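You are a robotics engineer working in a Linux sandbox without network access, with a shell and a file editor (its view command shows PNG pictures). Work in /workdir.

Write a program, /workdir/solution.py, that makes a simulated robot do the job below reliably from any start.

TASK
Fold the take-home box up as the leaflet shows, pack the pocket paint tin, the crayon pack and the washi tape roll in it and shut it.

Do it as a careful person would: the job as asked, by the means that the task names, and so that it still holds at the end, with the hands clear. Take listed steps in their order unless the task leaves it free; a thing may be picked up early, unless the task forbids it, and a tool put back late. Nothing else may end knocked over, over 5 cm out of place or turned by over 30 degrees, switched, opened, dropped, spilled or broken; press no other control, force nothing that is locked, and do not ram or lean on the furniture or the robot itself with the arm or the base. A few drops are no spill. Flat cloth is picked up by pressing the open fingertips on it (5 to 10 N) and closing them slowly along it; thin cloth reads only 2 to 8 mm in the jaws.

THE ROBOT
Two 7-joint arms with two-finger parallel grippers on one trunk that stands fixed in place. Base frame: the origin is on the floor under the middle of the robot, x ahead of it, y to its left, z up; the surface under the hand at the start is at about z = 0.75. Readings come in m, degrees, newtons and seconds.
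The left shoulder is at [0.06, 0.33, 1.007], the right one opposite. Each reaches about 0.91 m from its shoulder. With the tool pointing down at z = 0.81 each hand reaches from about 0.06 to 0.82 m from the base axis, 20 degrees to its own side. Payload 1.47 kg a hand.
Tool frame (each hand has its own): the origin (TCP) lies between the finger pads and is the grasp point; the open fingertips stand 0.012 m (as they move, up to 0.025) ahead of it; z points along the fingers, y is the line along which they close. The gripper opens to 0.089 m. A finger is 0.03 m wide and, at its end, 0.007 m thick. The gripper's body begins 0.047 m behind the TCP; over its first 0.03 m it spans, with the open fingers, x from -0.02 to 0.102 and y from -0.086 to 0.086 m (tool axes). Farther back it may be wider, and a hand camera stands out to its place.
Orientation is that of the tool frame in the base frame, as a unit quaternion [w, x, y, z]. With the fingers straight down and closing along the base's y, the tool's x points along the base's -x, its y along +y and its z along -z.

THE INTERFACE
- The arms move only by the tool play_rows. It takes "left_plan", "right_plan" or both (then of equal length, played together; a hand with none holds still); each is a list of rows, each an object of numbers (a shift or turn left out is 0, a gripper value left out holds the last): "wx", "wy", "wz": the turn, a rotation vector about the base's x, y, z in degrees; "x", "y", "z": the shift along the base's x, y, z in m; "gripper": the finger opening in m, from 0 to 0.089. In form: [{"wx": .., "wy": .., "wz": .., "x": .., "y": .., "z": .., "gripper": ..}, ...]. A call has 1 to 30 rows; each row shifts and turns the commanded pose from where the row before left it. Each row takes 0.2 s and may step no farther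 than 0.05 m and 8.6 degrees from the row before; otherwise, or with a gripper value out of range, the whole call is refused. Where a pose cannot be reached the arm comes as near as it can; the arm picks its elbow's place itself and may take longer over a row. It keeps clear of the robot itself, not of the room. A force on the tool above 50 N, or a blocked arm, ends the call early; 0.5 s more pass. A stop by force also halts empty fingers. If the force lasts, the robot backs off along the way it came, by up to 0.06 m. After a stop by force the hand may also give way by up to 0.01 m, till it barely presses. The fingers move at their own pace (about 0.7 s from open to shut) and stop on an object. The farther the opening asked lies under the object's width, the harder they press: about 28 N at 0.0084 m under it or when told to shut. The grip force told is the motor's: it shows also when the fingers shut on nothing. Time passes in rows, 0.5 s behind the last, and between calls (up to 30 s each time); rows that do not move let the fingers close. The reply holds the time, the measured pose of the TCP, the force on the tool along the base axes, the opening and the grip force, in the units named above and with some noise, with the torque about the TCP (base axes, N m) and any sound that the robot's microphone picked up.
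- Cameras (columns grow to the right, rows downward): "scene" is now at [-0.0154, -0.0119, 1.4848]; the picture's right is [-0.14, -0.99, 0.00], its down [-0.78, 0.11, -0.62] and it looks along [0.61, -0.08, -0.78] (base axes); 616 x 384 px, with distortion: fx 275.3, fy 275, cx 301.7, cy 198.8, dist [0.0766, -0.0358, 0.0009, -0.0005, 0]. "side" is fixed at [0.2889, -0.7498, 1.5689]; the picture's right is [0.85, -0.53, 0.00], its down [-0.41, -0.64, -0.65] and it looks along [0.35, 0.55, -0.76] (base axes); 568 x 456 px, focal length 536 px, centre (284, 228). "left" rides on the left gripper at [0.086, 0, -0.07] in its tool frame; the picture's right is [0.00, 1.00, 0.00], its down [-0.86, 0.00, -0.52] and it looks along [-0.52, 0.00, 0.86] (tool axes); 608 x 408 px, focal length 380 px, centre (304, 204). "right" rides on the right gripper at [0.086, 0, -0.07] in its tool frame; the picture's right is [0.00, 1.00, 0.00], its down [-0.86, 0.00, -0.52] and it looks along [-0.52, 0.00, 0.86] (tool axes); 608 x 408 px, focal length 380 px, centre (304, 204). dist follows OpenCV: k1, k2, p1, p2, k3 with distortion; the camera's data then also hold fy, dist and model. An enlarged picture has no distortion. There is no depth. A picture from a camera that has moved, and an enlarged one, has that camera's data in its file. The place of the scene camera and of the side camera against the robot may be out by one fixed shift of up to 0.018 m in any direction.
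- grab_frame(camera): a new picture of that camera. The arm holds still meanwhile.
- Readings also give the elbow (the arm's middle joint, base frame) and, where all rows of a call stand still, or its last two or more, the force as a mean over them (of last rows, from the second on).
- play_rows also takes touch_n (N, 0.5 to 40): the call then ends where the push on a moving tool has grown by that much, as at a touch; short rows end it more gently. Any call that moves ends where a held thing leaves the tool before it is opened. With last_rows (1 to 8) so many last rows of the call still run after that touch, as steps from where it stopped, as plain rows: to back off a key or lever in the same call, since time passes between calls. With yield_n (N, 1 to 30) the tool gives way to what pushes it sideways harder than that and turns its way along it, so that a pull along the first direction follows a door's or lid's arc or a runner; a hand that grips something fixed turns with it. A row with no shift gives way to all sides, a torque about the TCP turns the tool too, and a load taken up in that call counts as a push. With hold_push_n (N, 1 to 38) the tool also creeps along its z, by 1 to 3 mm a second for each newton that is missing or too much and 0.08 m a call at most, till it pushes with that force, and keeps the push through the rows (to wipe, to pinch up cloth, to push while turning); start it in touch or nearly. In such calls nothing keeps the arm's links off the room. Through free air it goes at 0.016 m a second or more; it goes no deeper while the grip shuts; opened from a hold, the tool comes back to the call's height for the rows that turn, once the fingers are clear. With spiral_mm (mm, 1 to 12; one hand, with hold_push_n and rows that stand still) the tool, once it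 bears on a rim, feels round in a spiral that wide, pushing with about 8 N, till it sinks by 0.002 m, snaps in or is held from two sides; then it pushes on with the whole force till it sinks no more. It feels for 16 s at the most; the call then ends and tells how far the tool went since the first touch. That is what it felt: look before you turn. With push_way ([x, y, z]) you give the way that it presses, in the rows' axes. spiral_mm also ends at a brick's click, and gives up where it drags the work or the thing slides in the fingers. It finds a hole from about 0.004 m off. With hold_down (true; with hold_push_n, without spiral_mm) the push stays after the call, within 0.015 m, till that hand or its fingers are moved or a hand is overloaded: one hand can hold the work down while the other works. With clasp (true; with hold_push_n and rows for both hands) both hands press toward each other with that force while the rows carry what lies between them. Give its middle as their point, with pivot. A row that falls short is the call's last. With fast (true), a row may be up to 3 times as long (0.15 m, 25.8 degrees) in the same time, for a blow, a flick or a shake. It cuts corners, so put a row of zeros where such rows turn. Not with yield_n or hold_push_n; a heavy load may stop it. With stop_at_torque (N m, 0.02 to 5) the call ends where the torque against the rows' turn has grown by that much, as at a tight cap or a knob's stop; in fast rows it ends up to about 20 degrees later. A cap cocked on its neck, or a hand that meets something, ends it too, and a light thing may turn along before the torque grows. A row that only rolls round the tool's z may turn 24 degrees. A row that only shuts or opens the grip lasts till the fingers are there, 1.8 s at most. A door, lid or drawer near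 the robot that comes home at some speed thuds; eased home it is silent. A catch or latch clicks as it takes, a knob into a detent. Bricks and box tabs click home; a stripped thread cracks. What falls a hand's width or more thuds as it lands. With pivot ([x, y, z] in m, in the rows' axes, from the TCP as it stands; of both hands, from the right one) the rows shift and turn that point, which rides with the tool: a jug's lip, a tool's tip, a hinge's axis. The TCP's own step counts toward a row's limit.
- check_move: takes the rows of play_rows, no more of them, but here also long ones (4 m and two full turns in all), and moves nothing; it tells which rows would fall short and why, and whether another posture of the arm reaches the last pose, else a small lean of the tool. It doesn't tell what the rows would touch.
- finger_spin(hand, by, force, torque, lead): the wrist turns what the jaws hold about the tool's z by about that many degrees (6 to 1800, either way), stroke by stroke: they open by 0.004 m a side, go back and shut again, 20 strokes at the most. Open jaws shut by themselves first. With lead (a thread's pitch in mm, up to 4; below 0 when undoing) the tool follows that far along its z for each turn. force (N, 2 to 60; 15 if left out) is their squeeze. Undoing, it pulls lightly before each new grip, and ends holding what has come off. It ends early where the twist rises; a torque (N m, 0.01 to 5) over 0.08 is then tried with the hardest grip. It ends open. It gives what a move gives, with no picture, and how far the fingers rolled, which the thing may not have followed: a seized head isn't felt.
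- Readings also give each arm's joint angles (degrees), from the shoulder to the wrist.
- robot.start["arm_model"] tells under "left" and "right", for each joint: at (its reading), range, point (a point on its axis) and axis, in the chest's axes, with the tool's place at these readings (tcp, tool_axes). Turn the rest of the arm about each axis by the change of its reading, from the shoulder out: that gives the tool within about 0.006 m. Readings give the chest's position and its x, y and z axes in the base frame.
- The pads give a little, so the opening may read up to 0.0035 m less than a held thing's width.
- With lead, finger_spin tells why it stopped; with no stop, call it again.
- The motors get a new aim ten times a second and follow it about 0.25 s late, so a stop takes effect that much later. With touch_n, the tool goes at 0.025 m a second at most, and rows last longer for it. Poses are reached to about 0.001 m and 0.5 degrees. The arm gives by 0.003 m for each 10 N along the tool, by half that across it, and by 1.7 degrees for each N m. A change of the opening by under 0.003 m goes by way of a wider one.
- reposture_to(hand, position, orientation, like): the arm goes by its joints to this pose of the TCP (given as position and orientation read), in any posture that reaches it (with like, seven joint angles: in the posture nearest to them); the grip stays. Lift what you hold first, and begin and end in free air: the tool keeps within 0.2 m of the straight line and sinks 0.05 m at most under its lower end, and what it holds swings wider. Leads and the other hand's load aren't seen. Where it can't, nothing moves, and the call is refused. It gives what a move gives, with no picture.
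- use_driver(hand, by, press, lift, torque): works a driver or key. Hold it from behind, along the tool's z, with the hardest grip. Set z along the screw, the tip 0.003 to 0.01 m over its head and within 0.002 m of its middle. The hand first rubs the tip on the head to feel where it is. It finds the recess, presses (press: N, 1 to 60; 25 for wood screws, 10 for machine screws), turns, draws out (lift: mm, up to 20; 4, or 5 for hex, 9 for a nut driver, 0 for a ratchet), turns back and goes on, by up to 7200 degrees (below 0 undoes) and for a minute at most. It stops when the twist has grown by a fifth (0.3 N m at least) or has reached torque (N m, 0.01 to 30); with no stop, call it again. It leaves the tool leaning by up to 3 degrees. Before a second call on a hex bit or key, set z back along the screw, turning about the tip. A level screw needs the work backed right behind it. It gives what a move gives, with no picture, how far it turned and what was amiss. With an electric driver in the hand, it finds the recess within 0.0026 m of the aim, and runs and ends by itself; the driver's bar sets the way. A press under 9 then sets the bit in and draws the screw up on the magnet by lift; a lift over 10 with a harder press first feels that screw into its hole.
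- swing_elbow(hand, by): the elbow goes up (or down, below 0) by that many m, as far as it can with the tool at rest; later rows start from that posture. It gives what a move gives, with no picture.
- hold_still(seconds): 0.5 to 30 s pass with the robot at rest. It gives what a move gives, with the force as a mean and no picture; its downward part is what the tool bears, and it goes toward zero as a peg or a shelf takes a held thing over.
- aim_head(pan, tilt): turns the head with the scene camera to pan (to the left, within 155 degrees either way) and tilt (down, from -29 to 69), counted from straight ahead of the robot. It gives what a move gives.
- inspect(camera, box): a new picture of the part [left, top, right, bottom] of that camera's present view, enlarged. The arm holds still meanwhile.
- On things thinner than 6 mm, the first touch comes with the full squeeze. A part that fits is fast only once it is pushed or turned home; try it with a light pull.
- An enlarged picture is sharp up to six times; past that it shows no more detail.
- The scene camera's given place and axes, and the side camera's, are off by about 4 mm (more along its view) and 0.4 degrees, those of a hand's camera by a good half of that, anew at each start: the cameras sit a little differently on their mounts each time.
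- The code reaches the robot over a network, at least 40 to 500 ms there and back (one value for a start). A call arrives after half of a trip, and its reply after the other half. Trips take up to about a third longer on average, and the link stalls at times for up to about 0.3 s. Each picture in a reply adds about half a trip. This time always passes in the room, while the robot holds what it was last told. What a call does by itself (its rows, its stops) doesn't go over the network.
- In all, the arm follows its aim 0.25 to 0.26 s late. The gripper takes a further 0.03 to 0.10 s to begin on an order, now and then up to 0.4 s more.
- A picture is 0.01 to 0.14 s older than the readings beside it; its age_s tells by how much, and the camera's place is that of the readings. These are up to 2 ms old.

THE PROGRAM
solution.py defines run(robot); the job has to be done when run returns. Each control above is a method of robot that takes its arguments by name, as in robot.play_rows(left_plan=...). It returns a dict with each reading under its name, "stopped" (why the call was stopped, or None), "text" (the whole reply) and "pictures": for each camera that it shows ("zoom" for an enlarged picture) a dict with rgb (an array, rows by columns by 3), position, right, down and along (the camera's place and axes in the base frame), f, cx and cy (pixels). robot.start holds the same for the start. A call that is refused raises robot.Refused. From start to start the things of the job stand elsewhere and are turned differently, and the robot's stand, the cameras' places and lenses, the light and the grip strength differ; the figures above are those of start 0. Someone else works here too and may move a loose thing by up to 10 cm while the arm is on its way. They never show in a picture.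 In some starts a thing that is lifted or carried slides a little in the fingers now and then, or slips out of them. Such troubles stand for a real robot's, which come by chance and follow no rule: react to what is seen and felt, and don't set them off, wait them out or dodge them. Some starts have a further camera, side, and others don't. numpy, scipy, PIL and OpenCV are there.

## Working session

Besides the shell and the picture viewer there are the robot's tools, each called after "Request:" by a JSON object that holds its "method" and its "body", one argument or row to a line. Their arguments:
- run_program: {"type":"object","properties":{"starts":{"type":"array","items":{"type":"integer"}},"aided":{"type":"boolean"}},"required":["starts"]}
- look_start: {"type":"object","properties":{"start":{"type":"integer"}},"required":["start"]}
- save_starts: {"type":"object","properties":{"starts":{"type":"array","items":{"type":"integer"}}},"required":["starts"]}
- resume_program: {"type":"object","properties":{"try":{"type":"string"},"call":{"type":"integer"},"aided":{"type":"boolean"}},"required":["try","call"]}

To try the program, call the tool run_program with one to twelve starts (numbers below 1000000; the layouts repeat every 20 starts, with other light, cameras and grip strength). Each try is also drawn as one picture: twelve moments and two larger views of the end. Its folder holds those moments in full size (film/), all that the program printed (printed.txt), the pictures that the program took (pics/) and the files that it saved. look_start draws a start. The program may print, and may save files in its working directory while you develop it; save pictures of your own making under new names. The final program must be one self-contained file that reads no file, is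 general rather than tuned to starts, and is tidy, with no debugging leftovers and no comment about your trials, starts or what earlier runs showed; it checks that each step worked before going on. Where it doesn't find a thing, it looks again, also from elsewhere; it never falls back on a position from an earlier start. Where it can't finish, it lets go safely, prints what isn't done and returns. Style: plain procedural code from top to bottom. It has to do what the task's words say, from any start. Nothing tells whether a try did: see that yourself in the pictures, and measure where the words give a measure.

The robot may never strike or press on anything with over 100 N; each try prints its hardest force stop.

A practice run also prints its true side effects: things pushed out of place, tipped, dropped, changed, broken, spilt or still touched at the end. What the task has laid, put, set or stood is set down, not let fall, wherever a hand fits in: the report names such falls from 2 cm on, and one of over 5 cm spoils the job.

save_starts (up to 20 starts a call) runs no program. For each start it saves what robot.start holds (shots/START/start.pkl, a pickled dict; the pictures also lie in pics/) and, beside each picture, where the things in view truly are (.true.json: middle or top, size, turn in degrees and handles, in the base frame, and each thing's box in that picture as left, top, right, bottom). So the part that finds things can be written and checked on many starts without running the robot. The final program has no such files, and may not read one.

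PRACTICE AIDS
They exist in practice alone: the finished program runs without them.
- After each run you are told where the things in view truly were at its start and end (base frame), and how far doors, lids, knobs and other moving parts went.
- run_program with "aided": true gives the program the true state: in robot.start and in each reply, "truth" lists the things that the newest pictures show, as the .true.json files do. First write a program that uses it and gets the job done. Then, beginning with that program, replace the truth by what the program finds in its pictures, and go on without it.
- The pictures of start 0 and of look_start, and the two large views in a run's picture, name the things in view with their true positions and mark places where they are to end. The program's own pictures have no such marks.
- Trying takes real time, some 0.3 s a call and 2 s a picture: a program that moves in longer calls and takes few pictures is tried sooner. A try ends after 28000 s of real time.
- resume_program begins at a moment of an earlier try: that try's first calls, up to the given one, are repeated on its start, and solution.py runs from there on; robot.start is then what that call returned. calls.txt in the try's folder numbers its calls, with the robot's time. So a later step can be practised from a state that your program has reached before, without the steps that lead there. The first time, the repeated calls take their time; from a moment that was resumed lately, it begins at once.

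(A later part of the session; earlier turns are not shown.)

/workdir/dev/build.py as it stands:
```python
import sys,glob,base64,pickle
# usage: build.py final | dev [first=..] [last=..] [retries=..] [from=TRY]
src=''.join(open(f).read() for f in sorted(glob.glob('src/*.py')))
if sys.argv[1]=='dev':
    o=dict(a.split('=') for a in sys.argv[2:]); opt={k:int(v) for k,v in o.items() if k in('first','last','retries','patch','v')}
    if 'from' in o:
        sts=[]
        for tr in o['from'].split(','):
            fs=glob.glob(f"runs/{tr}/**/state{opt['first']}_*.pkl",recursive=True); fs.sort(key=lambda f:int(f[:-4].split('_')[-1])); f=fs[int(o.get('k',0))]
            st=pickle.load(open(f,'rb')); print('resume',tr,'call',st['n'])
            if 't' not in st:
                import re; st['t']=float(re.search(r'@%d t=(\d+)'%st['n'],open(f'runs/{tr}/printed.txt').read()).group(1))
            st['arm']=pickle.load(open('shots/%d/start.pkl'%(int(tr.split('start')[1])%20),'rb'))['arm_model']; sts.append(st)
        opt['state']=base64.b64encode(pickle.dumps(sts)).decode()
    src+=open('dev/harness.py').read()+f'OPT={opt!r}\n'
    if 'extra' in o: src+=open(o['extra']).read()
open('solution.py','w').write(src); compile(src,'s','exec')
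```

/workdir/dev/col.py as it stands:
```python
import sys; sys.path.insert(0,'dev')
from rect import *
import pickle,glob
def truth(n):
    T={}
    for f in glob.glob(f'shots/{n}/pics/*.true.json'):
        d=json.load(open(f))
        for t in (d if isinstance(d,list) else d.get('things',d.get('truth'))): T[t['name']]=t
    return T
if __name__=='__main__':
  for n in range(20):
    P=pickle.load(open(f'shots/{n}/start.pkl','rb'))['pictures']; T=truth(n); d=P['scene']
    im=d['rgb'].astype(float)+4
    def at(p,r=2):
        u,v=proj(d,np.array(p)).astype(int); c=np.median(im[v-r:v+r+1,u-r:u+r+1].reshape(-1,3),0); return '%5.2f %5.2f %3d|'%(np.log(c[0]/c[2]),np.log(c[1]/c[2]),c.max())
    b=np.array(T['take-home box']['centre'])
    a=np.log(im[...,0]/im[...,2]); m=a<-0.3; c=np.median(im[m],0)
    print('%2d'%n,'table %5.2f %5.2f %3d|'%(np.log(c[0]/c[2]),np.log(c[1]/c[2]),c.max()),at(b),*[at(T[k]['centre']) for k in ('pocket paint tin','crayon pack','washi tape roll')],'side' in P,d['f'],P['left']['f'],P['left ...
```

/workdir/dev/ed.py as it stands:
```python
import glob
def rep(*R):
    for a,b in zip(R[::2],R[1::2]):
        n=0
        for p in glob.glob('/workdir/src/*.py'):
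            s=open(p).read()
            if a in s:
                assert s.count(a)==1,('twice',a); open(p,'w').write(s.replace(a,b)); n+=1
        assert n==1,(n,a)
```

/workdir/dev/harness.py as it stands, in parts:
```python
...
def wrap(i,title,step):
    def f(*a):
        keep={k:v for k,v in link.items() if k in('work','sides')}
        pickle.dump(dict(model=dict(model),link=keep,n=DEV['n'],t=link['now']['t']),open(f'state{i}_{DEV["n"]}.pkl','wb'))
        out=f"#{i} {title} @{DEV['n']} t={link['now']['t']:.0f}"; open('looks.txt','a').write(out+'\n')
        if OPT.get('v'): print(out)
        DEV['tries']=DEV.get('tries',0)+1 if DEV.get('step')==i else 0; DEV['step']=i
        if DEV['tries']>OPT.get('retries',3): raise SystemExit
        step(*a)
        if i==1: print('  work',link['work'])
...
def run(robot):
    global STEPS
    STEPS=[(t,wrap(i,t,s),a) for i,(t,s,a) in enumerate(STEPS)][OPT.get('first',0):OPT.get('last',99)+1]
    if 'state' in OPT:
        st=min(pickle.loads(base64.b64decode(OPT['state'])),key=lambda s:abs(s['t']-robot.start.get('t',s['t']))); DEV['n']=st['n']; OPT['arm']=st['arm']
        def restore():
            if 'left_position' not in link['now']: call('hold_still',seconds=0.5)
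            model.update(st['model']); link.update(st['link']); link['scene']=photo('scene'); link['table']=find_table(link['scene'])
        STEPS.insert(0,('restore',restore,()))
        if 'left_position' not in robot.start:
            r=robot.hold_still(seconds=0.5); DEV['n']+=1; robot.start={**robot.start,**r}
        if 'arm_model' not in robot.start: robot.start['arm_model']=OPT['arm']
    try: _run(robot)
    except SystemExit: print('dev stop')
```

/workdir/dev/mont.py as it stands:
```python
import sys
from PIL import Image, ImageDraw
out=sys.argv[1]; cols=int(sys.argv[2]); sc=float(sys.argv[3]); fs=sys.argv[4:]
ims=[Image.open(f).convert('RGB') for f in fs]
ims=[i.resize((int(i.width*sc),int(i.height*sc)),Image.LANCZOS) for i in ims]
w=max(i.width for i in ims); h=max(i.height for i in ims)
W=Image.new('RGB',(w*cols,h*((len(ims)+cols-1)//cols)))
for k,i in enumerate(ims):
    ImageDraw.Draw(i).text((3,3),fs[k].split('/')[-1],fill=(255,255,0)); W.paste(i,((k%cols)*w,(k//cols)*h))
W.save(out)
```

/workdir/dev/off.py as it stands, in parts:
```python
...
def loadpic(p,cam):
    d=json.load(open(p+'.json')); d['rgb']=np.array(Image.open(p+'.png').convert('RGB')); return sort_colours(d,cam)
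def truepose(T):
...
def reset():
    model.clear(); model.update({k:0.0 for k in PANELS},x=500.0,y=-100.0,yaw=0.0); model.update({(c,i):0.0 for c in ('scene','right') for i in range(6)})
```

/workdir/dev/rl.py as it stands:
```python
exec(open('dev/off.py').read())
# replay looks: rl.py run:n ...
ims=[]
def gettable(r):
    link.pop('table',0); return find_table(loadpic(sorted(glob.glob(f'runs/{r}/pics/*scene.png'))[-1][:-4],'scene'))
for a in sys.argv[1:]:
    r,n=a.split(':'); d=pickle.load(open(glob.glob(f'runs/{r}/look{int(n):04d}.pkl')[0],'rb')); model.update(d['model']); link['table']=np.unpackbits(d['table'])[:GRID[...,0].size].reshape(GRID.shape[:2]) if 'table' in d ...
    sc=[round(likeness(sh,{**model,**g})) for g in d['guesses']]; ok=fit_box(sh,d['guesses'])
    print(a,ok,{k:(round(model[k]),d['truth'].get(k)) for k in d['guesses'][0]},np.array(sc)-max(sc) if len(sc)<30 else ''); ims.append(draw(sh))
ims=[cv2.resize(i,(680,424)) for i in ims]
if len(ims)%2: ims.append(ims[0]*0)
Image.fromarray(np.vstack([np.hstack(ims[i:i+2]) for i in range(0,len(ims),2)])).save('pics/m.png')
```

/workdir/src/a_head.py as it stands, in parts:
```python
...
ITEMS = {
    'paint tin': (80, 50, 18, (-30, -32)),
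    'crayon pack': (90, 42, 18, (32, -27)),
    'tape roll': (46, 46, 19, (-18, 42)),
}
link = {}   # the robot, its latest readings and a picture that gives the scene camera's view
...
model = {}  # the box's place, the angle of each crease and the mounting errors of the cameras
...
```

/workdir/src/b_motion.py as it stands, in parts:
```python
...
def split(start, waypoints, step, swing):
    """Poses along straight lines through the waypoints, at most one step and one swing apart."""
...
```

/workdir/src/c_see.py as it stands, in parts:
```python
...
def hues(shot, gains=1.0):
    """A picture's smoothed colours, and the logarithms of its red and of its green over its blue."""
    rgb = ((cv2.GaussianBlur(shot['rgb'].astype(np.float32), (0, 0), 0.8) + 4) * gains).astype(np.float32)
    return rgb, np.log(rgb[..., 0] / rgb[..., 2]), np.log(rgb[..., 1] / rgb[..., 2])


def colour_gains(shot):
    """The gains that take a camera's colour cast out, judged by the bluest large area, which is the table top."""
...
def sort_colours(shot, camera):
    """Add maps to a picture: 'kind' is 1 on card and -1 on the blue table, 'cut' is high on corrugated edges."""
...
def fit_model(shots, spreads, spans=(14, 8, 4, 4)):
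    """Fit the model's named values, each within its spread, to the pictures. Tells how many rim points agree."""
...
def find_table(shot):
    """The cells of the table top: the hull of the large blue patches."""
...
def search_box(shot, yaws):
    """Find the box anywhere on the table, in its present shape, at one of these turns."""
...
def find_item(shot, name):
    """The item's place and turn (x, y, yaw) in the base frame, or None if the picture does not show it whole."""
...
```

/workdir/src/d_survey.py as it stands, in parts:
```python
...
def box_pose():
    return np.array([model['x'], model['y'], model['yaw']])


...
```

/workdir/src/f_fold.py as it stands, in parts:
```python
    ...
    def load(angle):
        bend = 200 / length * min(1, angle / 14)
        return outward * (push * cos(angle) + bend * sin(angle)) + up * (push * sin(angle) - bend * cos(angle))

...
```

```bash
cd /workdir && cat >> dev/off.py <<'EOF'
def setgains(d):
    link['gains']={c:colour_gains({'rgb':np.array(Image.open(f'{d}/pics/000_{c}.png').convert('RGB'))}) for c in ('scene','left','right')}
EOF
python - <<'EOF'
s=open('dev/build.py').read()
s=s.replace("            st['arm']=","            if 'gains' not in st['link']:\n                G={}; exec(open('dev/off.py').read(),G); G['setgains'](f'runs/{tr}'); st['link']['gains']=G['link']['gains']\n            st['arm']=")
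open('dev/build.py','w').write(s)
s=open('dev/harness.py').read()
s=s.replace("if k in('work','sides')}","if k in('work','sides','gains')}")
s=s.replace("        if 'arm_model' not in robot.start:","        robot.start['pictures']={}\n        if 'arm_model' not in robot.start:")
open('dev/harness.py','w').write(s)
s=open('dev/rl.py').read()
s=s.replace("r,n=a.split(':');","r,n=a.split(':'); setgains(f'runs/{r}');")
open('dev/rl.py','w').write(s)
EOF
cat > dev/c4.py <<'EOF'
exec(open('dev/off.py').read())
import os
from multiprocessing import Pool
N={'paint tin':'pocket paint tin','crayon pack':'crayon pack','tape roll':'washi tape roll'}
def one(n):
    P=pickle.load(open(f'shots/{n}/start.pkl','rb'))['pictures']; reset(); T=truth(n); setgains(f'shots/{n}')
    out='%3d '%n+' '.join('%5.2f'%(np.log(g[2]/g[0])-0.27) for g in link['gains'].values())
    sh=sort_colours(P['scene'],'scene'); link['table']=find_table(sh)
    search_box(sh,range(-60,61,3)); k=fit_model([sh],{'x':30,'y':30,'yaw':5},(4,4,3))
    out+=' blank %3d %s'%(k,(box_pose()-truepose(T)).round())
    model.update(zip(('x','y','yaw'),truepose(T)))
    fit_model([sh],{('scene',i):15. if i<3 else .4 for i in range(6)},(8,6,4,3,3))
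    out+=' A%.2f'%(link['table'].sum()*9e-6)
    for cam in ('scene','left'):
        s=sort_colours(P[cam],cam)
        vis={t['name']:t for t in (lambda d:d if isinstance(d,list) else d.get('things',d.get('truth')))(json.load(open(f'shots/{n}/pics/000_{cam}.true.json')))}
        for k,v in N.items():
            f=find_item(s,k)
            out+=' '+(('?' if v in vis else '-') if f is None else '(%.0f %.0f %.0f)'%(*(f[:2]-1000*np.array(T[v]['centre'][:2])),0 if 'tape' in k else (f[2]-T[v]['yaw']+90)%180-90))
        out+=' |'
    return out
if __name__=='__main__':
    with Pool(4) as p: print('\n'.join(p.map(one,sorted(int(s) for s in os.listdir('shots')))))
EOF
nproc; time python dev/c4.py
```

```text
2
  0 -0.25 -0.22 -0.20 blank 221 [21. -2. -0.] A0.72 (3 0 -1) ? (6 3 0) | (3 -3 -1) (6 -4 -0) (6 -4 0) |
  1 -0.20 -0.24 -0.29 blank 197 [-12.  -2.  -0.] A0.70 (3 1 -0) (8 1 -9) (4 4 0) | (-1 -1 -0) (-0 -1 0) ? |
  2 -0.34 -0.20 -0.30 blank 196 [12. -1.  1.] A0.69 (2 2 -2) (2 -2 -1) (5 4 0) | (2 -1 -0) ? (3 -0 0) |
  3 -0.21 -0.26 -0.26 blank 267 [-20.  11.   1.] A0.60 (2 3 -1) (4 3 -1) (5 -2 0) | (-3 -1 -1) (-4 -1 -0) (-3 -1 0) |
  4 -0.26 -0.26 -0.21 blank 234 [  2. -17.  -0.] A0.72 (0 0 -0) (8 3 -1) (4 2 0) | (3 1 0) (7 0 -0) (5 1 0) |
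  5 -0.22 -0.23 -0.29 blank 269 [14.  3. -0.] A0.72 (2 4 7) (-1 2 -1) (4 5 0) | (-1 0 -0) ? ? |
  6 -0.19 -0.19 -0.24 blank 199 [19. -8. -0.] A0.73 (3 -1 0) (3 -0 2) (4 2 0) | ? (-1 1 0) (0 1 0) |
  7 -0.26 -0.13 -0.27 blank 229 [ 0. -9. -0.] A0.72 (-0 2 2) (2 0 -3) (3 3 0) | (3 -3 -0) (3 -2 -0) (5 -2 0) |
  8 -0.18 -0.21 -0.17 blank 269 [-11.  -3.  -0.] A0.71 (3 -0 0) (5 -2 -1) (3 3 0) | (2 3 0) (3 4 0) (3 5 0) |
  9 -0.26 -0.24 -0.40 blank 181 [-21.  18.  -0.] A0.68 (4 2 -0) (4 3 -1) (4 5 0) | (-1 3 -0) (1 2 0) (1 1 0) |
 10 -0.21 -0.18 -0.12 blank 204 [-10. -13.  -1.] A0.72 (3 1 1) (9 -3 -8) (8 3 0) | (2 1 1) (3 1 0) (3 1 0) |
 11 -0.33 -0.27 -0.39 blank 278 [13. -6.  0.] A0.71 (1 2 0) (3 1 -2) (4 2 0) | (15 5 23) (1 -0 1) ? |
 12 -0.20 -0.20 -0.25 blank 249 [-15.   1.  -0.] A0.72 (3 0 0) (5 2 -1) (2 3 0) | (-0 1 -0) (1 2 0) ? |
 13 -0.24 -0.28 -0.28 blank 267 [13. 11. -0.] A0.71 (2 3 0) (1 5 -7) (3 6 0) | (5 1 0) (1 0 -0) (3 0 0) |
 14 -0.20 -0.18 -0.22 blank 267 [10. 15. -0.] A0.69 (3 0 1) (3 4 -4) (5 5 0) | (2 -2 1) (2 -2 -1) ? |
 15 -0.25 -0.27 -0.15 blank 262 [-3. 17. -0.] A0.72 (-1 2 0) (1 5 2) (2 -1 0) | ? (-2 1 -1) (-3 4 0) |
 16 -0.33 -0.30 -0.39 blank 198 [ 0.  9. -0.] A0.72 (4 -0 -0) (4 2 -3) (2 6 0) | (1 -2 0) (-1 -1 -1) (3 -1 0) |
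 17 -0.31 -0.27 -0.28 blank 280 [-10. -13.  -0.] A0.67 (4 2 2) (-3 4 -6) (4 4 0) | (2 -3 0) (2 -1 -0) ? |
 18 -0.25 -0.05 -0.23 blank 235 [-11.   7.  -0.] A0.71 (1 3 0) (1 3 0) (4 2 0) | (1 1 -0) ? ? |
 19 -0.27 -0.26 -0.39 blank 190 [-7. -3. -0.] A0.38 (3 1 -0) (4 -1 -2) (4 -0 0) | (-2 -0 -0) (-2 -0 -1) (-2 1 0) |
 23 -0.21 -0.16 -0.10 blank 261 [-14.   3.  -0.] A0.68 (2 2 -1) (4 2 0) (4 -1 0) | (1 -2 -1) (0 -2 -1) (1 -1 0) |
 51 -0.10 -0.21 -0.25 blank 221 [ 5. 11.  0.] A0.54 (0 1 1) (4 0 -1) (4 2 0) | (-0 -4 -0) (1 -3 0) ? |
100 -0.31 -0.20 -0.29 blank 235 [  1. -10.  -0.] A0.68 (3 -0 0) ? (5 3 0) | (-3 -1 -0) (-7 -2 -0) (-4 -0 0) |
101 -0.18 -0.16 -0.19 blank 200 [ 6. -4.  1.] A0.65 (4 1 -0) (5 1 -0) (5 3 0) | (1 -4 -0) (1 -3 -1) (3 -3 0) |
102 -0.32 -0.32 -0.29 blank 188 [-6. 17.  0.] A0.73 (1 3 -1) (4 -2 -2) (2 4 0) | (1 -3 -0) ? (-1 -5 0) |
103 -0.33 -0.27 -0.29 blank 265 [-6.  8.  0.] A0.70 (1 1 -0) (2 2 0) (1 4 0) | ? (3 -6 -0) (3 -9 0) |
104 -0.22 -0.15 -0.18 blank 244 [ -8. -22.   0.] A0.71 (1 1 1) (5 0 -2) (5 2 0) | (-2 0 -0) (-1 -0 -0) (0 -0 0) |
105 -0.28 -0.23 -0.24 blank 264 [  5. -19.  -0.] A0.73 (2 2 6) (2 2 -1) (2 3 0) | (-1 -0 -1) ? ? |
106 -0.26 -0.21 -0.20 blank 197 [-13.  -5.  -0.] A0.71 (4 2 1) (4 4 -1) (8 5 0) | (-5 1 -1) (-4 -0 0) (-3 -1 0) |
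107 -0.24 -0.23 -0.34 blank 227 [15. -9. -0.] A0.72 (-1 2 5) (3 -0 -4) (4 3 0) | (-0 2 -0) (0 2 -0) (1 2 0) |
108 -0.17 -0.24 -0.23 blank 280 [-13.   8.  -1.] A0.73 (3 -1 1) (5 -2 0) (5 3 0) | (-2 -1 0) (0 -0 1) (-0 -0 0) |
109 -0.30 -0.31 -0.35 blank 181 [-10.  -6.   0.] A0.70 (2 2 -0) (2 3 0) (2 4 0) | (1 2 -1) (2 -1 -0) (-0 -0 0) |
110 -0.23 -0.25 -0.20 blank 208 [-7. 13. -0.] A0.72 (3 1 1) (6 -2 -6) (6 -0 0) | (3 -0 1) (7 -1 1) (5 -0 0) |
111 -0.28 -0.22 -0.31 blank 279 [-20.  -5.   0.] A0.72 (0 1 0) (2 1 -1) (3 3 0) | ? (2 1 1) ? |
112 -0.23 -0.21 -0.27 blank 250 [-18.   6.   0.] A0.72 (2 -1 -1) (4 2 1) (2 2 0) | (1 -1 -1) (1 1 1) ? |
113 -0.28 -0.25 -0.29 blank 244 [-9. -6. -0.] A0.70 (1 3 3) (-1 5 -4) (4 5 0) | (-1 4 0) (-4 4 -0) (-1 1 0) |
114 -0.37 -0.32 -0.34 blank 269 [-13. -16.   0.] A0.66 (2 0 -0) (1 3 -4) (5 -0 0) | (3 0 0) (4 3 0) ? |
115 -0.35 -0.26 -0.33 blank 266 [ 0. 11.  0.] A0.73 (-2 2 0) (2 3 1) (3 2 0) | (-2 -1 0) (-1 0 -0) (-0 -2 0) |
116 -0.33 -0.26 -0.26 blank 197 [3. 6. 0.] A0.71 (3 0 -0) (3 1 -2) (3 4 0) | ? (2 5 -1) ? |
117 -0.36 -0.27 -0.33 blank 279 [14. -3. -0.] A0.72 (2 -9 -7) (-5 2 -6) (3 4 0) | (5 -1 0) (2 -1 0) ? |
200 -0.32 -0.17 -0.28 blank 241 [-4. 21.  0.] A0.71 (2 -0 1) (3 -2 -7) (4 3 0) | (-3 1 -0) (-4 0 1) (-1 1 0) |
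201 -0.31 -0.34 -0.40 blank 197 [ 18. -10.   0.] A0.72 (4 2 1) (4 2 -0) (2 4 0) | (1 1 0) (-1 2 0) ? |
202 -0.22 -0.24 -0.27 blank 207 [ 4. 11.  0.] A0.71 (2 4 -2) (6 -3 -2) (2 4 0) | (-2 3 -0) ? (-0 4 0) |
203 -0.21 -0.20 -0.26 blank 257 [14. 10. -0.] A0.71 (4 1 1) (5 2 -0) (4 5 0) | ? (-1 2 0) (-1 2 0) |
204 -0.26 -0.18 -0.25 blank 222 [-6. 15. -0.] A0.71 (1 1 -1) (5 0 -1) (6 5 0) | (-3 0 -0) (2 -1 0) (1 -1 0) |
205 -0.25 -0.27 -0.34 blank 280 [  0. -17.   0.] A0.71 (2 1 2) (1 2 -0) (4 5 0) | (-1 2 -0) ? ? |
206 -0.20 -0.17 -0.21 blank 196 [-7. 12.  0.] A0.68 (5 2 -1) (5 -0 1) (4 -1 0) | (-2 1 -1) (-0 0 0) (2 0 0) |
207 -0.23 -0.20 -0.28 blank 230 [ 9. -2.  0.] A0.71 (-1 2 4) (2 -3 -10) (0 4 0) | (-2 -0 -0) (-2 0 -0) (-2 0 0) |
208 -0.26 -0.28 -0.21 blank 273 [ 9.  2. -0.] A0.70 (4 0 -1) (4 -1 -2) (5 5 0) | (-3 -1 0) (-1 0 1) (-1 -0 0) |
209 -0.36 -0.36 -0.36 blank 181 [-3.  1.  0.] A0.71 (3 2 -1) (6 2 -4) (1 5 0) | (1 1 -1) (1 1 -0) (2 2 0) |
210 -0.25 -0.21 -0.27 blank 209 [-1. 11. -0.] A0.72 (-1 1 1) (7 -2 -8) ? | (-0 2 1) (-0 2 0) (-0 2 0) |
211 -0.18 -0.14 -0.18 blank 279 [14.  0.  0.] A0.71 (2 2 -0) (5 0 -1) (3 -2 0) | (-2 3 -0) (-3 2 0) ? |
212 -0.21 -0.15 -0.26 blank 250 [-24.  -5.  -0.] A0.69 (2 -1 1) (4 0 -2) (4 6 0) | (-1 -1 -0) (-0 -0 1) ? |
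213 -0.22 -0.09 -0.19 blank 262 [-13.   4.  -0.] A0.71 (1 2 -1) (-0 3 -0) (3 6 0) | (4 3 -1) (4 4 -0) (5 5 0) |
214 -0.24 -0.24 -0.25 blank 214 [0. 9. 0.] A0.62 (3 1 -0) (1 4 -2) (4 5 0) | (-1 -0 0) (0 0 -0) ? |
215 -0.35 -0.26 -0.25 blank 278 [-3. -2.  0.] A0.72 (-5 2 3) (2 4 -1) (3 4 0) | (-3 0 -0) (-4 0 0) (-3 0 0) |
216 -0.24 -0.36 -0.36 blank 200 [ -3. -16.   0.] A0.72 (3 0 0) (4 1 -2) (2 4 0) | (-1 -4 -0) (1 -4 -1) ? |
217 -0.21 -0.07 -0.21 blank 281 [ 7. 14.  0.] A0.63 (-0 -7 -11) (-3 3 -6) (4 -2 0) | (-1 0 -0) (1 -1 0) ? |
218 -0.34 -0.28 -0.28 blank 236 [-11. -24.   0.] A0.71 (1 2 -1) (3 2 -3) (3 3 0) | (-0 4 -0) ? ? |
219 -0.27 -0.24 -0.22 blank 238 [-12.   5.  -0.] A0.70 (3 0 -0) (3 -2 -5) (4 4 0) | (-1 -2 0) (1 -2 -1) (-1 -2 0) |
220 -0.35 -0.37 -0.35 blank 234 [-14.   3.   0.] A0.70 (2 0 1) ? (7 5 0) | (-0 -2 -1) (5 -4 -1) (3 -5 0) |
221 -0.22 -0.30 -0.24 blank 197 [ 6.  4. -0.] A0.71 (4 2 -1) (6 1 -3) (7 4 0) | (-2 0 -0) (0 0 0) ? |
222 -0.20 -0.23 -0.18 blank 214 [14. -6. -0.] A0.70 (3 3 -1) (5 -2 1) (3 2 0) | (-1 0 -0) ? (-0 0 0) |
223 -0.27 -0.25 -0.21 blank 266 [-13.  -3.  -0.] A0.67 (2 2 -0) (3 3 0) (3 -3 0) | (2 2 -1) (3 1 -0) (2 1 0) |
224 -0.29 -0.29 -0.31 blank 243 [ -1. -18.  -0.] A0.71 (2 1 1) (3 0 0) (4 4 0) | (-2 -1 0) (0 -2 -1) (1 -1 0) |
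225 -0.22 -0.29 -0.14 blank 270 [17. -5.  0.] A0.71 (3 -0 -0) (1 1 -2) (4 4 0) | (0 -0 -0) ? ? |
226 -0.38 -0.30 -0.29 blank 197 [12. -7. -0.] A0.72 (4 0 -3) (1 3 -3) ? | (3 -1 -0) (3 0 1) (4 -1 0) |
227 -0.26 -0.23 -0.23 blank 231 [15.  1.  0.] A0.73 (-0 2 3) (3 3 -0) (4 3 0) | (-1 1 -1) (1 0 -0) ? |
228 -0.39 -0.38 -0.39 blank 280 [ 5. -8. -0.] A0.71 (2 -0 -0) (4 -1 -0) (4 3 0) | (-1 1 0) (1 2 0) (0 3 0) |
229 -0.35 -0.21 -0.21 blank 183 [12. -3.  0.] A0.69 (2 0 -0) (3 2 0) (4 2 0) | (0 2 -1) (3 -0 0) (1 0 0) |
230 -0.25 -0.23 -0.25 blank 207 [ 4. 22.  0.] A0.73 (3 0 -1) (4 0 -3) ? | (2 4 1) (4 3 1) (4 2 0) |
231 -0.28 -0.21 -0.26 blank 281 [ 3. 11. -0.] A0.71 (1 2 -0) (3 0 -1) (3 0 0) | (1 2 -0) (2 0 1) ? |
232 -0.29 -0.25 -0.23 blank 251 [-16.   5.   1.] A0.71 (-0 -4 -6) (3 1 -3) (1 4 0) | (-1 0 0) (0 2 1) ? |
233 -0.19 -0.10 -0.20 blank 249 [ 2.  9. -0.] A0.70 (3 2 -1) (-1 4 -7) (3 6 0) | (-3 1 -0) (-4 2 -0) (-3 1 0) |
234 -0.38 -0.31 -0.36 blank 263 [12.  4.  0.] A0.70 (2 1 -1) (0 3 -3) (4 -2 0) | (3 1 -0) (4 3 -0) ? |
235 -0.21 -0.27 -0.21 blank 258 [ 10. -10.  -0.] A0.71 (-1 3 2) ? (4 3 0) | (-2 2 0) (-1 4 1) (0 3 0) |
236 -0.35 -0.33 -0.24 blank 199 [-9. -3. -0.] A0.71 (3 2 0) (5 4 -1) (1 3 0) | (2 -1 0) (3 -1 -0) ? |
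237 -0.33 -0.25 -0.16 blank 274 [ 8. 13. -0.] A0.69 (3 -0 3) (-3 3 -5) (2 5 0) | ? ? ? |
238 -0.33 -0.35 -0.37 blank 238 [ -7. -14.  -0.] A0.73 (2 3 -0) (1 2 -1) (2 2 0) | (-3 -1 -0) ? ? |
239 -0.27 -0.19 -0.33 blank 256 [-12.   8.  -0.] A0.71 (3 0 -2) (-0 -6 -10) (4 3 0) | (2 0 -0) (2 1 -1) (1 -0 0) |
real	0m38.927s
user	1m12.476s
sys	0m3.259s
```

```bash
cd /workdir && cat > dev/c5.py <<'EOF'
exec(open('dev/off.py').read())
ims=[]
for a in sys.argv[1:]:
    d,p=a.split(':'); setgains(d); cam=p.split('_')[1]; s=loadpic(f'{d}/pics/{p}','scene' if cam=='zoom' else cam)
    im=(s['rgb']*0.5).astype(np.uint8)
    im[s['kind']>0]=(160,110,60); im[s['kind']<0]=(40,60,160)
    for k,c in zip(ITEMS,((0,255,200),(255,255,0),(255,0,255))): im[s[k]>0]=c
    ims.append(np.hstack([cv2.resize(s['rgb'],(400,260)),cv2.resize(im,(400,260))]))
if len(ims)%2: ims.append(ims[0]*0)
Image.fromarray(np.vstack([np.hstack(ims[i:i+2]) for i in range(0,len(ims),2)])).save('pics/m.png')
EOF
python dev/c5.py runs/078_start51:013_scene shots/19:000_scene shots/217:000_scene shots/237:000_left shots/18:000_left runs/078_start23:019_right runs/078_start28:102_left runs/078_start28:089_zoom
```

```text
(no output)
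```

View /workdir/pics/m.png

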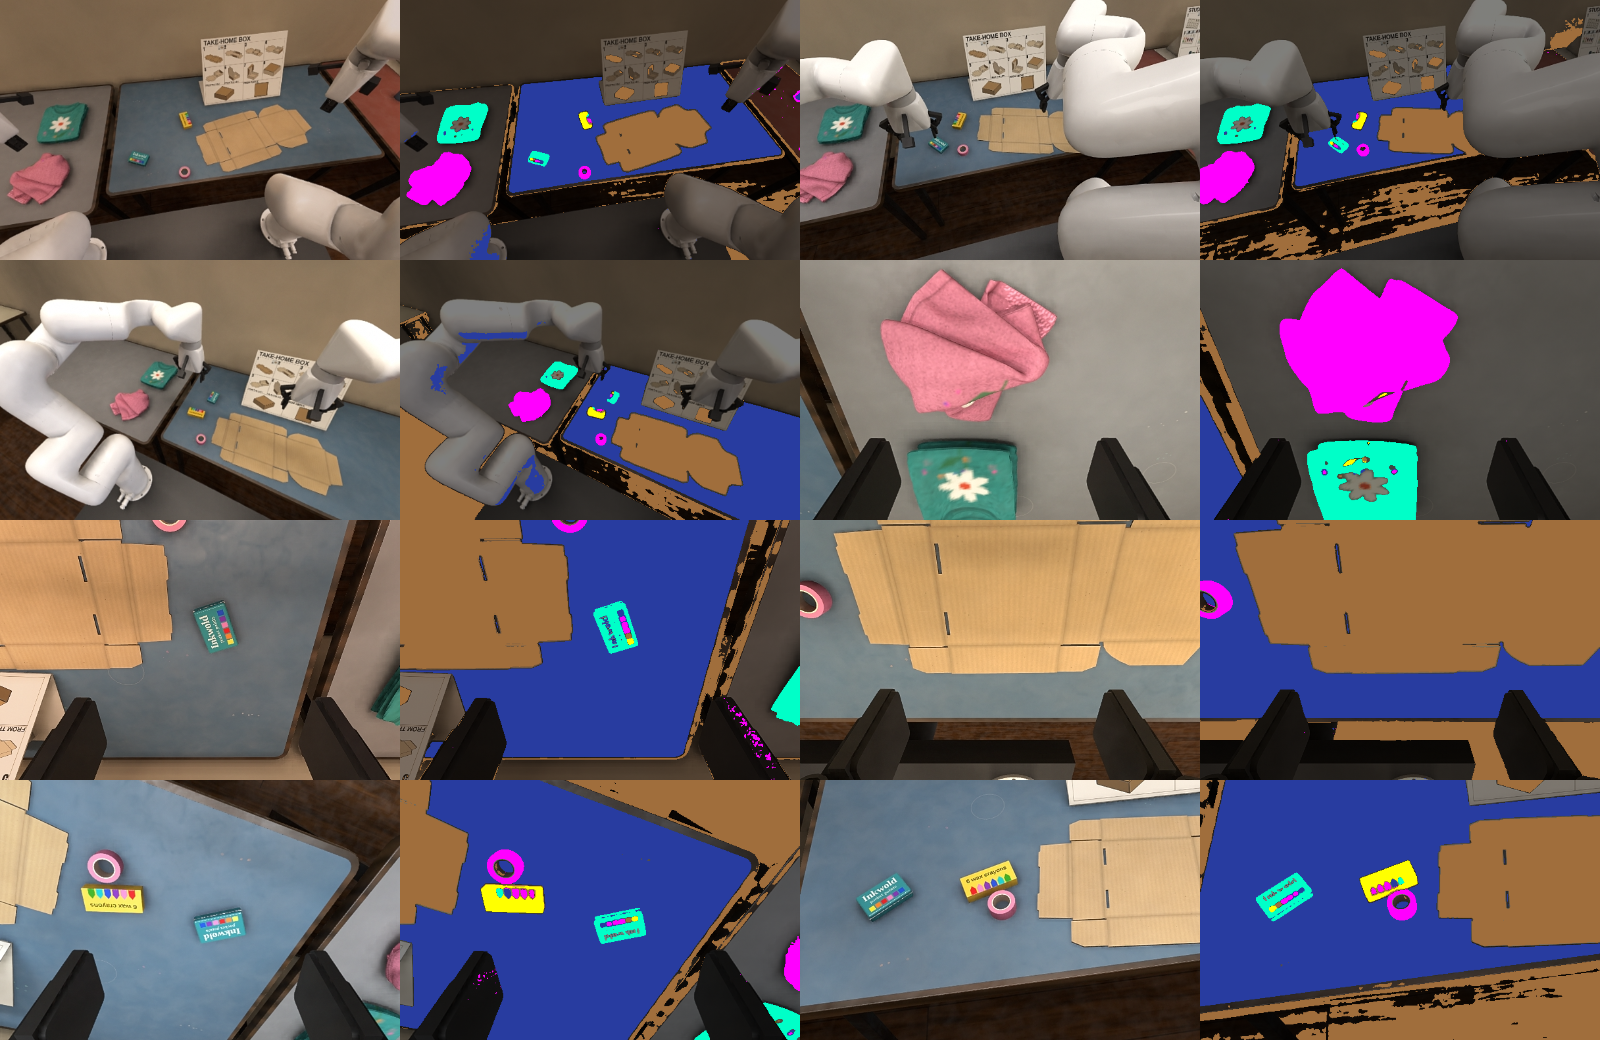

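```bash
cd /workdir && PYTHONPATH=dev python - <<'EOF'
from ed import rep
rep('''    link['gains'] = {camera: colour_gains(shot) for camera, shot in robot.start['pictures'].items()}
''','',
'''    link.update(robot=robot, now=robot.start)
''','''    link.update(robot=robot, now=robot.start, gains={})
''',
'''    rgb, warmth, green = hues(shot, link['gains'][camera])
''','''    if camera not in link['gains']:
        link['gains'][camera] = colour_gains(shot)
    rgb, warmth, green = hues(shot, link['gains'][camera])
''')
EOF
sed -i "/robot.start\['pictures'\]={}/d" dev/harness.py
grep -v '^$' runs/078_start22/printed.txt | tail -30; grep -n "pick\|transfer" runs/078_start22/trace.txt | tail -62 | cut -c1-170; grep -h "slipped\|Trying" runs/0[5-8]*/printed.txt | sort | uniq -c
```

```text
Trying again: the crayon pack slipped out.
  work [520. -60.   0.]
Could not fold the first side: the right hand was stopped in row 23 (left hand): the force on the tool passed its limit at 50 N (the readings are from after the stop); the commanded pose is now the measured one.
Could not fold the first side: the right hand was stopped in row 23 (left hand): the force on the tool passed its limit at 50 N (the readings are from after the stop); the commanded pose is now the measured one.
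Could not fold the first side: the right hand was stopped in row 22 (left hand): the force on the tool passed its limit at 50 N (the readings are from after the stop); the commanded pose is now the measured one.
Trying again: the tape roll slipped out.
Trying again: the fingers met something over the tape roll.
Trying again: the fingers met something over the tape roll.
The box is folded, packed and shut.
51:66 t119 transfer.grip:199 L[150.2 466.8 120.9] F[ 1. -0.  0.] g80.7/0
52:68 t122 transfer.pick:756 L[  7.3 263.8 106.2] F[ 1. -1. -0.] g80.7/0
53:69 t123 pick.settle:210 L[  6.9 263.9 106. ] F[-0. -0.  1.] g80.7/0
54:71 t126 transfer.pick:771 L[  7.7 263.3  29.8] F[-1. -0.  0.] g70.6/0
55:72 t128 transfer.pick:772 L[  8.2 262.4   5.1] F[ 0.  0. -0.] g70.6/0
56:73 t129 pick.grip:199 L[  8.3 262.5   0.6] F[-0.  1.  0.] g46.2/21
57:74 t133 make_room.transfer:795 L[ 42.9 460.8  28.9] F[-0.  0.  1.] g46.2/21
58:75 t136 make_room.transfer:798 L[ 44.1 461.2   0.7] F[-0.  0. -1.] g46.2/21
59:76 t137 transfer.grip:199 L[ 44.1 461.2   1.9] F[ 0.  0. -1.] g52.7/0
60:77 t139 make_room.transfer:800 L[ 43.6 461.4 114.1] F[-0.  0. -0.] g52.7/0
61:78 t140 transfer.grip:199 L[ 43.9 461.1 121. ] F[ 0. -0. -1.] g79.8/0
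383:447 t894 transfer.pick:756 L[ 30.1 322.2 105.1] F[-0. -1. -1.] g79.6/0
384:448 t896 pick.settle:210 L[ 31.2 320.9 105.2] F[-0.  0. -0.] g79.6/0
385:450 t899 transfer.pick:771 L[ 28.7 319.6  30.4] F[-0.  1.  0.] g73.6/0
386:451 t901 transfer.pick:772 L[ 28.7 319.6   5.3] F[-0.  0.  0.] g73.6/0
387:452 t902 pick.grip:199 L[ 28.4 318.7   0.5] F[ 0. -2.  0.] g50.1/23
388:453 t908 pack.transfer:795 L[-30.8 -30.6  31.9] F[-0. -1. -1.] g50.1/23
389:454 t911 pack.transfer:798 L[-30.4 -30.8   4.3] F[-1.  0. -1.] g50.1/23
390:455 t912 transfer.grip:199 L[-30.4 -30.9   5.9] F[-1.  1.  0.] g57.2/0
391:456 t914 pack.transfer:800 L[-31.2 -31.3 114.8] F[-1.  0.  1.] g57.2/0
392:457 t915 transfer.grip:199 L[-31.2 -31.6 121.2] F[-1. -1.  0.] g80.4/0
393:459 t918 transfer.pick:756 L[167.  245.9 105.1] F[ 0.  1. -0.] g80.2/0
394:460 t920 pick.settle:210 L[166.9 245.7 105.2] F[ 1. -0. -0.] g80.5/0
395:462 t922 transfer.pick:771 L[169.4 242.1  30.4] F[ 1. -0.  0.] g66.5/0
396:463 t924 transfer.pick:772 L[169.  243.3   5.7] F[ 0. -0. -0.] g66.5/0
397:464 t925 pick.grip:199 L[168.7 243.2   1. ] F[-1.  1. -0.] g41.9/21
398:465 t930 pack.transfer:795 L[ 32.5 -27.5  33.1] F[-0.  1.  0.] g41.9/21
399:466 t934 pack.transfer:798 L[ 33.  -27.6   4.6] F[ 0. -0.  0.] g41.9/22
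400:467 t935 transfer.grip:199 L[ 33.  -27.4   5.6] F[-1. -1. -1.] g49.2/0
401:468 t936 pack.transfer:800 L[ 32.6 -26.8 116.2] F[-0.  0.  1.] g49.2/0
402:469 t938 transfer.grip:199 L[ 32.4 -26.8 123.4] F[-1. -0.  0.] g80.0/0
403:471 t941 transfer.pick:756 L[-71.7 287.4 104.7] F[-0. -1. -0.] g80.0/0
404:472 t942 pick.settle:210 L[-71.7 287.1 105. ] F[-0. -1.  0.] g80.0/0
405:474 t944 transfer.pick:771 L[-74.3 288.7  31.6] F[0. 0. 0.] g70.1/0
406:475 t946 transfer.pick:772 L[-75.6 288.1   6. ] F[-0.  1.  0.] g70.1/0
407:476 t948 pick.grip:199 L[-75.5 288.1   1.4] F[-0. -0. -1.] g46.0/21
408:477 t952 pack.transfer:795 L[-22.4  47.3  71.7] F[-0. -0. -2.] g36.0/0 STOP stopped in row 18 (left hand): the held thing left the tool;
409:478 t953 pack.transfer:795 L[-16.4  42.5  32.1] F[-0.  0. -0.] g36.0/0
412:481 t959 transfer.stow:233 L[-190.4  491.7  265.3] F[ 0.  0. -0.] g36.0/0
414:483 t962 transfer.stow:239 L[-190.9  491.1  265.6] F[-0. -1. -1.] g0.0/18
415:485 t965 transfer.pick:756 L[-39.4 120.8 105.9] F[-1. -0. -1.] g79.5/0
416:486 t966 pick.settle:210 L[-39.1 122.3 106.4] F[ 0. -1.  0.] g79.5/0
417:488 t969 transfer.pick:771 L[-38.4 124.2  34.4] F[-1. -1.  5.] g73.4/2 bk=18
418:489 t971 transfer.pick:772 L[-39.5 125.8  20.5] F[-0.  2.  4.] g73.4/1 STOP stopped in row 5 (left hand): the force on the tool changed 
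421:492 t977 transfer.stow:233 L[-192.1  490.2  272.6] F[0. 0. 1.] g70.2/0
423:494 t980 transfer.stow:239 L[-191.4  491.4  265.4] F[ 0.  0. -0.] g0.0/20
424:496 t984 transfer.pick:756 L[-37.  125.2 107.5] F[-0.  1. -0.] g80.5/0
425:497 t986 pick.settle:210 L[-37.3 124.1 106.4] F[1. 0. 0.] g80.5/0
426:499 t988 transfer.pick:771 L[-40.3 128.   33.4] F[-1. -2.  5.] g74.1/2
427:500 t990 transfer.pick:772 L[-40.6 126.6  23.9] F[-1.  0.  4.] g74.7/2 STOP stopped in row 5 (left hand): the force on the tool changed 
430:503 t996 transfer.stow:233 L[-191.   491.3  271.1] F[-0.  0.  0.] g69.6/0
432:505 t1000 transfer.stow:239 L[-191.2  491.3  265.6] F[-0.  1. -0.] g0.0/19
433:507 t1004 transfer.pick:756 L[-33.9 150.2 107. ] F[ 1. -1. -1.] g79.8/0
434:508 t1006 pick.settle:210 L[-34.  149.1 106.2] F[-0.  0.  0.] g79.8/0
435:510 t1008 transfer.pick:771 L[-32.6 149.7  29.3] F[ 1.  1. -0.] g70.1/0
436:511 t1010 transfer.pick:772 L[-32.5 150.1   4.9] F[-0. -1. -0.] g70.1/0
437:512 t1012 pick.grip:199 L[-32.6 150.    0.5] F[-1.  0.  2.] g46.0/22
438:513 t1015 pack.transfer:795 L[-16.9  41.2  31.5] F[-0. -1.  0.] g46.0/22
439:514 t1017 pack.transfer:798 L[-16.6  41.3  21.5] F[-0. -1.  1.] g46.0/21 STOP stopped in row 6 (left hand): the force on the tool changed 
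440:515 t1018 transfer.grip:199 L[-16.5  41.6  22.3] F[-1.  0. -0.] g53.4/0
441:516 t1020 pack.transfer:800 L[-18.7  42.  114.3] F[ 0.  1. -0.] g53.4/0
442:517 t1022 transfer.grip:199 L[-18.5  41.9 120.8] F[-0.  0.  0.] g79.9/0
      3 Trying again: the crayon pack does not lie still under the hand.
      2 Trying again: the crayon pack is not in the fingers.
      3 Trying again: the crayon pack is not where it was to go.
      1 Trying again: the crayon pack slipped out.
      6 Trying again: the fingers met something over the crayon pack.
      2 Trying again: the fingers met something over the tape roll.
      1 Trying again: the paint tin slipped out.
      4 Trying again: the tape roll is not where it was to go.
      2 Trying again: the tape roll slipped out.
```

```bash
cd /workdir && ls runs/078_start22/pics | grep png | tail -22 | tr '\n' ' '; cd runs/078_start22/pics; python /workdir/dev/mont.py /workdir/pics/m.png 3 0.8 484_zoom.png 487_left.png 498_left.png 509_left.png 518_left.png ../film/$(ls ../film | tail -1)
```

```text
476_zoom.png 477_zoom.png 489_zoom.png 496_zoom.png 497_zoom.png 498_zoom.png 499_zoom.png 502_left.png 511_left.png 515_left.png 524_left.png 527_left.png 538_zoom.png 541_left.png 550_zoom.png 553_left.png 561_zoom.png 564_left.png 574_left.png 579_zoom.png 585_zoom.png 603_zoom.png Traceback (most recent call last):
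  File "/workdir/dev/mont.py", line 4, in <module>
    ims=[Image.open(f).convert('RGB') for f in fs]
         ~~~~~~~~~~^^^
    fp = builtins.open(filename, "rb")
FileNotFoundError: [Errno 2] No such file or directory: '484_zoom.png'
```

View /workdir/pics/m.png

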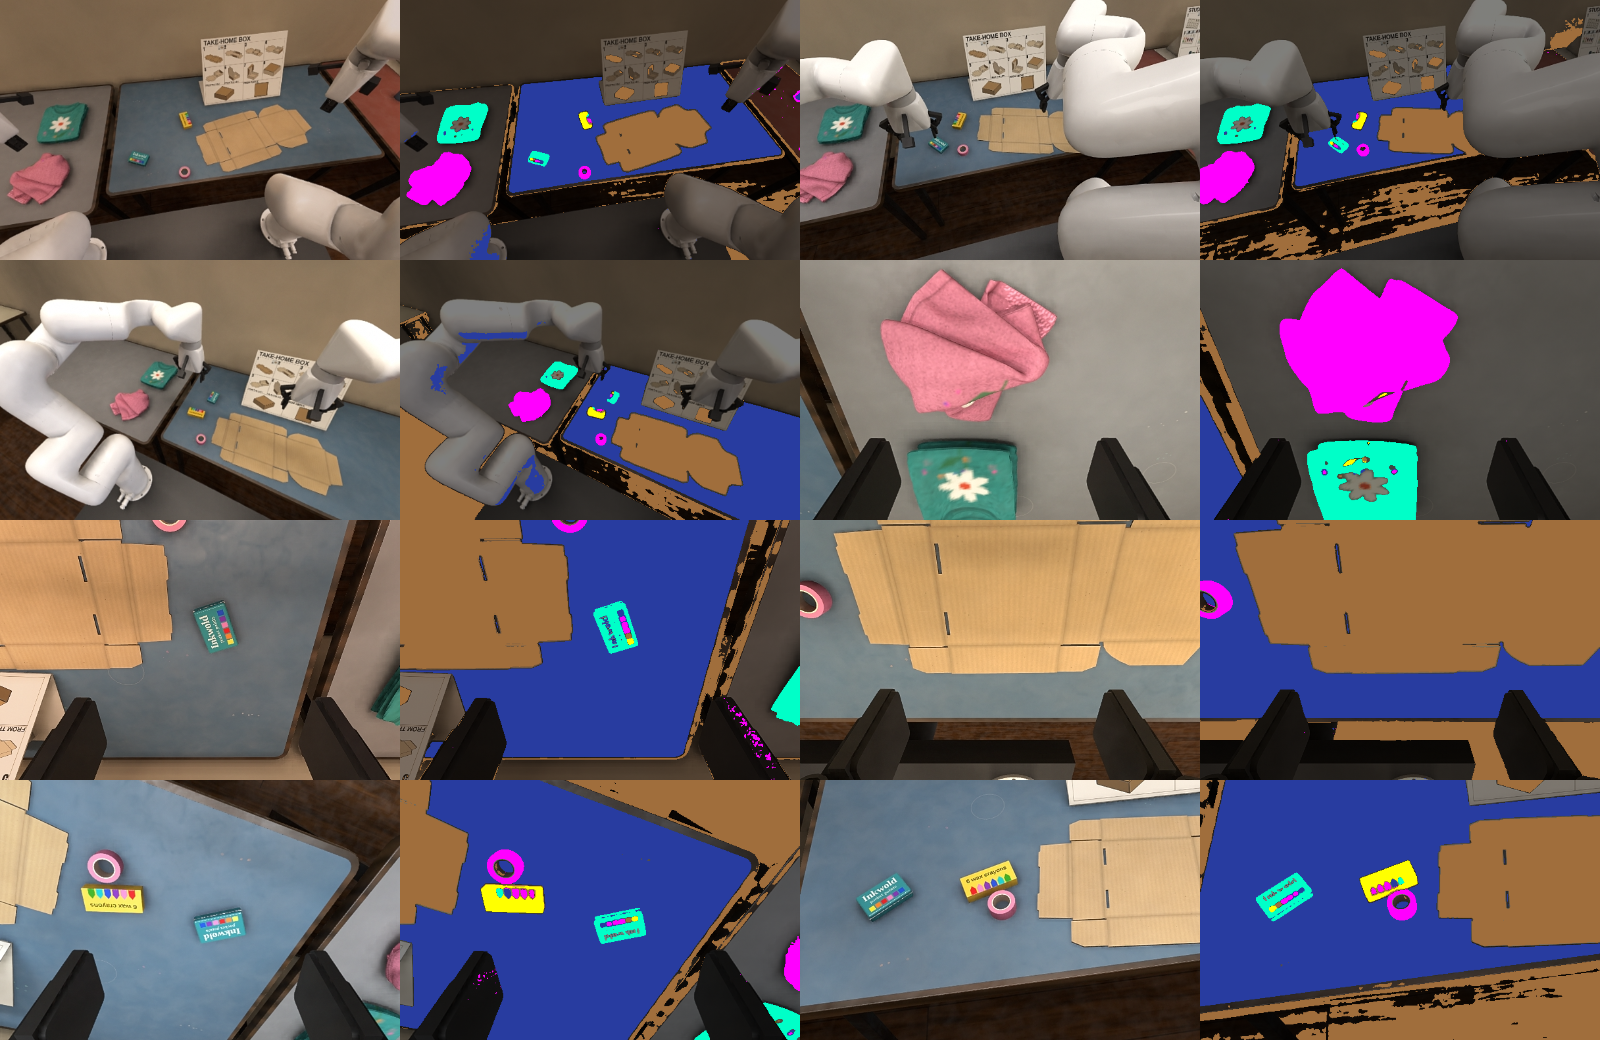

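```bash
cd /workdir/runs/078_start22/pics; python /workdir/dev/mont.py /workdir/pics/m.png 3 0.8 538_zoom.png 541_left.png 553_left.png 564_left.png 574_left.png 579_zoom.png; cat ../calls.txt | sed -n 528,540p | cut -c1-220; ls ..; ls ../film
```

```text
528 1051.5 s play_rows
529 1051.8 s inspect
530 1055.1 s play_rows
531 1059.0 s play_rows
532 1060.8 s play_rows
533 1063.6 s play_rows
534 1066.0 s play_rows
535 1067.4 s play_rows
536 1068.6 s play_rows
537 1070.5 s play_rows
538 1071.7 s play_rows
539 1076.7 s play_rows
540 1078.3 s play_rows
calls.txt
film
film.png
look0084.pkl
look0091.pkl
look0103.pkl
look0120.pkl
look0121.pkl
look0128.pkl
look0145.pkl
look0146.pkl
look0153.pkl
look0170.pkl
look0171.pkl
look0178.pkl
look0191.pkl
look0197.pkl
look0208.pkl
look0209.pkl
look0215.pkl
look0229.pkl
look0243.pkl
look0244.pkl
look0251.pkl
look0257.pkl
look0267.pkl
look0272.pkl
look0279.pkl
look0285.pkl
look0293.pkl
look0305.pkl
look0315.pkl
look0345.pkl
look0351.pkl
look0358.pkl
look0366.pkl
look0380.pkl
look0381.pkl
look0390.pkl
look0402.pkl
look0403.pkl
look0412.pkl
look0424.pkl
look0425.pkl
look0436.pkl
look0446.pkl
look0523.pkl
look0529.pkl
look0546.pkl
looks.txt
pics
printed.txt
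solution.py
state0_0.pkl
state10_402.pkl
state11_424.pkl
state12_436.pkl
state13_522.pkl
state1_25.pkl
state2_120.pkl
state2_145.pkl
state2_170.pkl
state2_83.pkl
state3_191.pkl
state4_208.pkl
state5_243.pkl
state6_261.pkl
state7_289.pkl
state8_345.pkl
state9_380.pkl
stops.txt
trace.txt
00_0s.png
01_33s.png
02_73s.png
03_114s.png
04_161s.png
05_263s.png
06_366s.png
07_567s.png
08_665s.png
09_782s.png
10_967s.png
11_1088s.png
```

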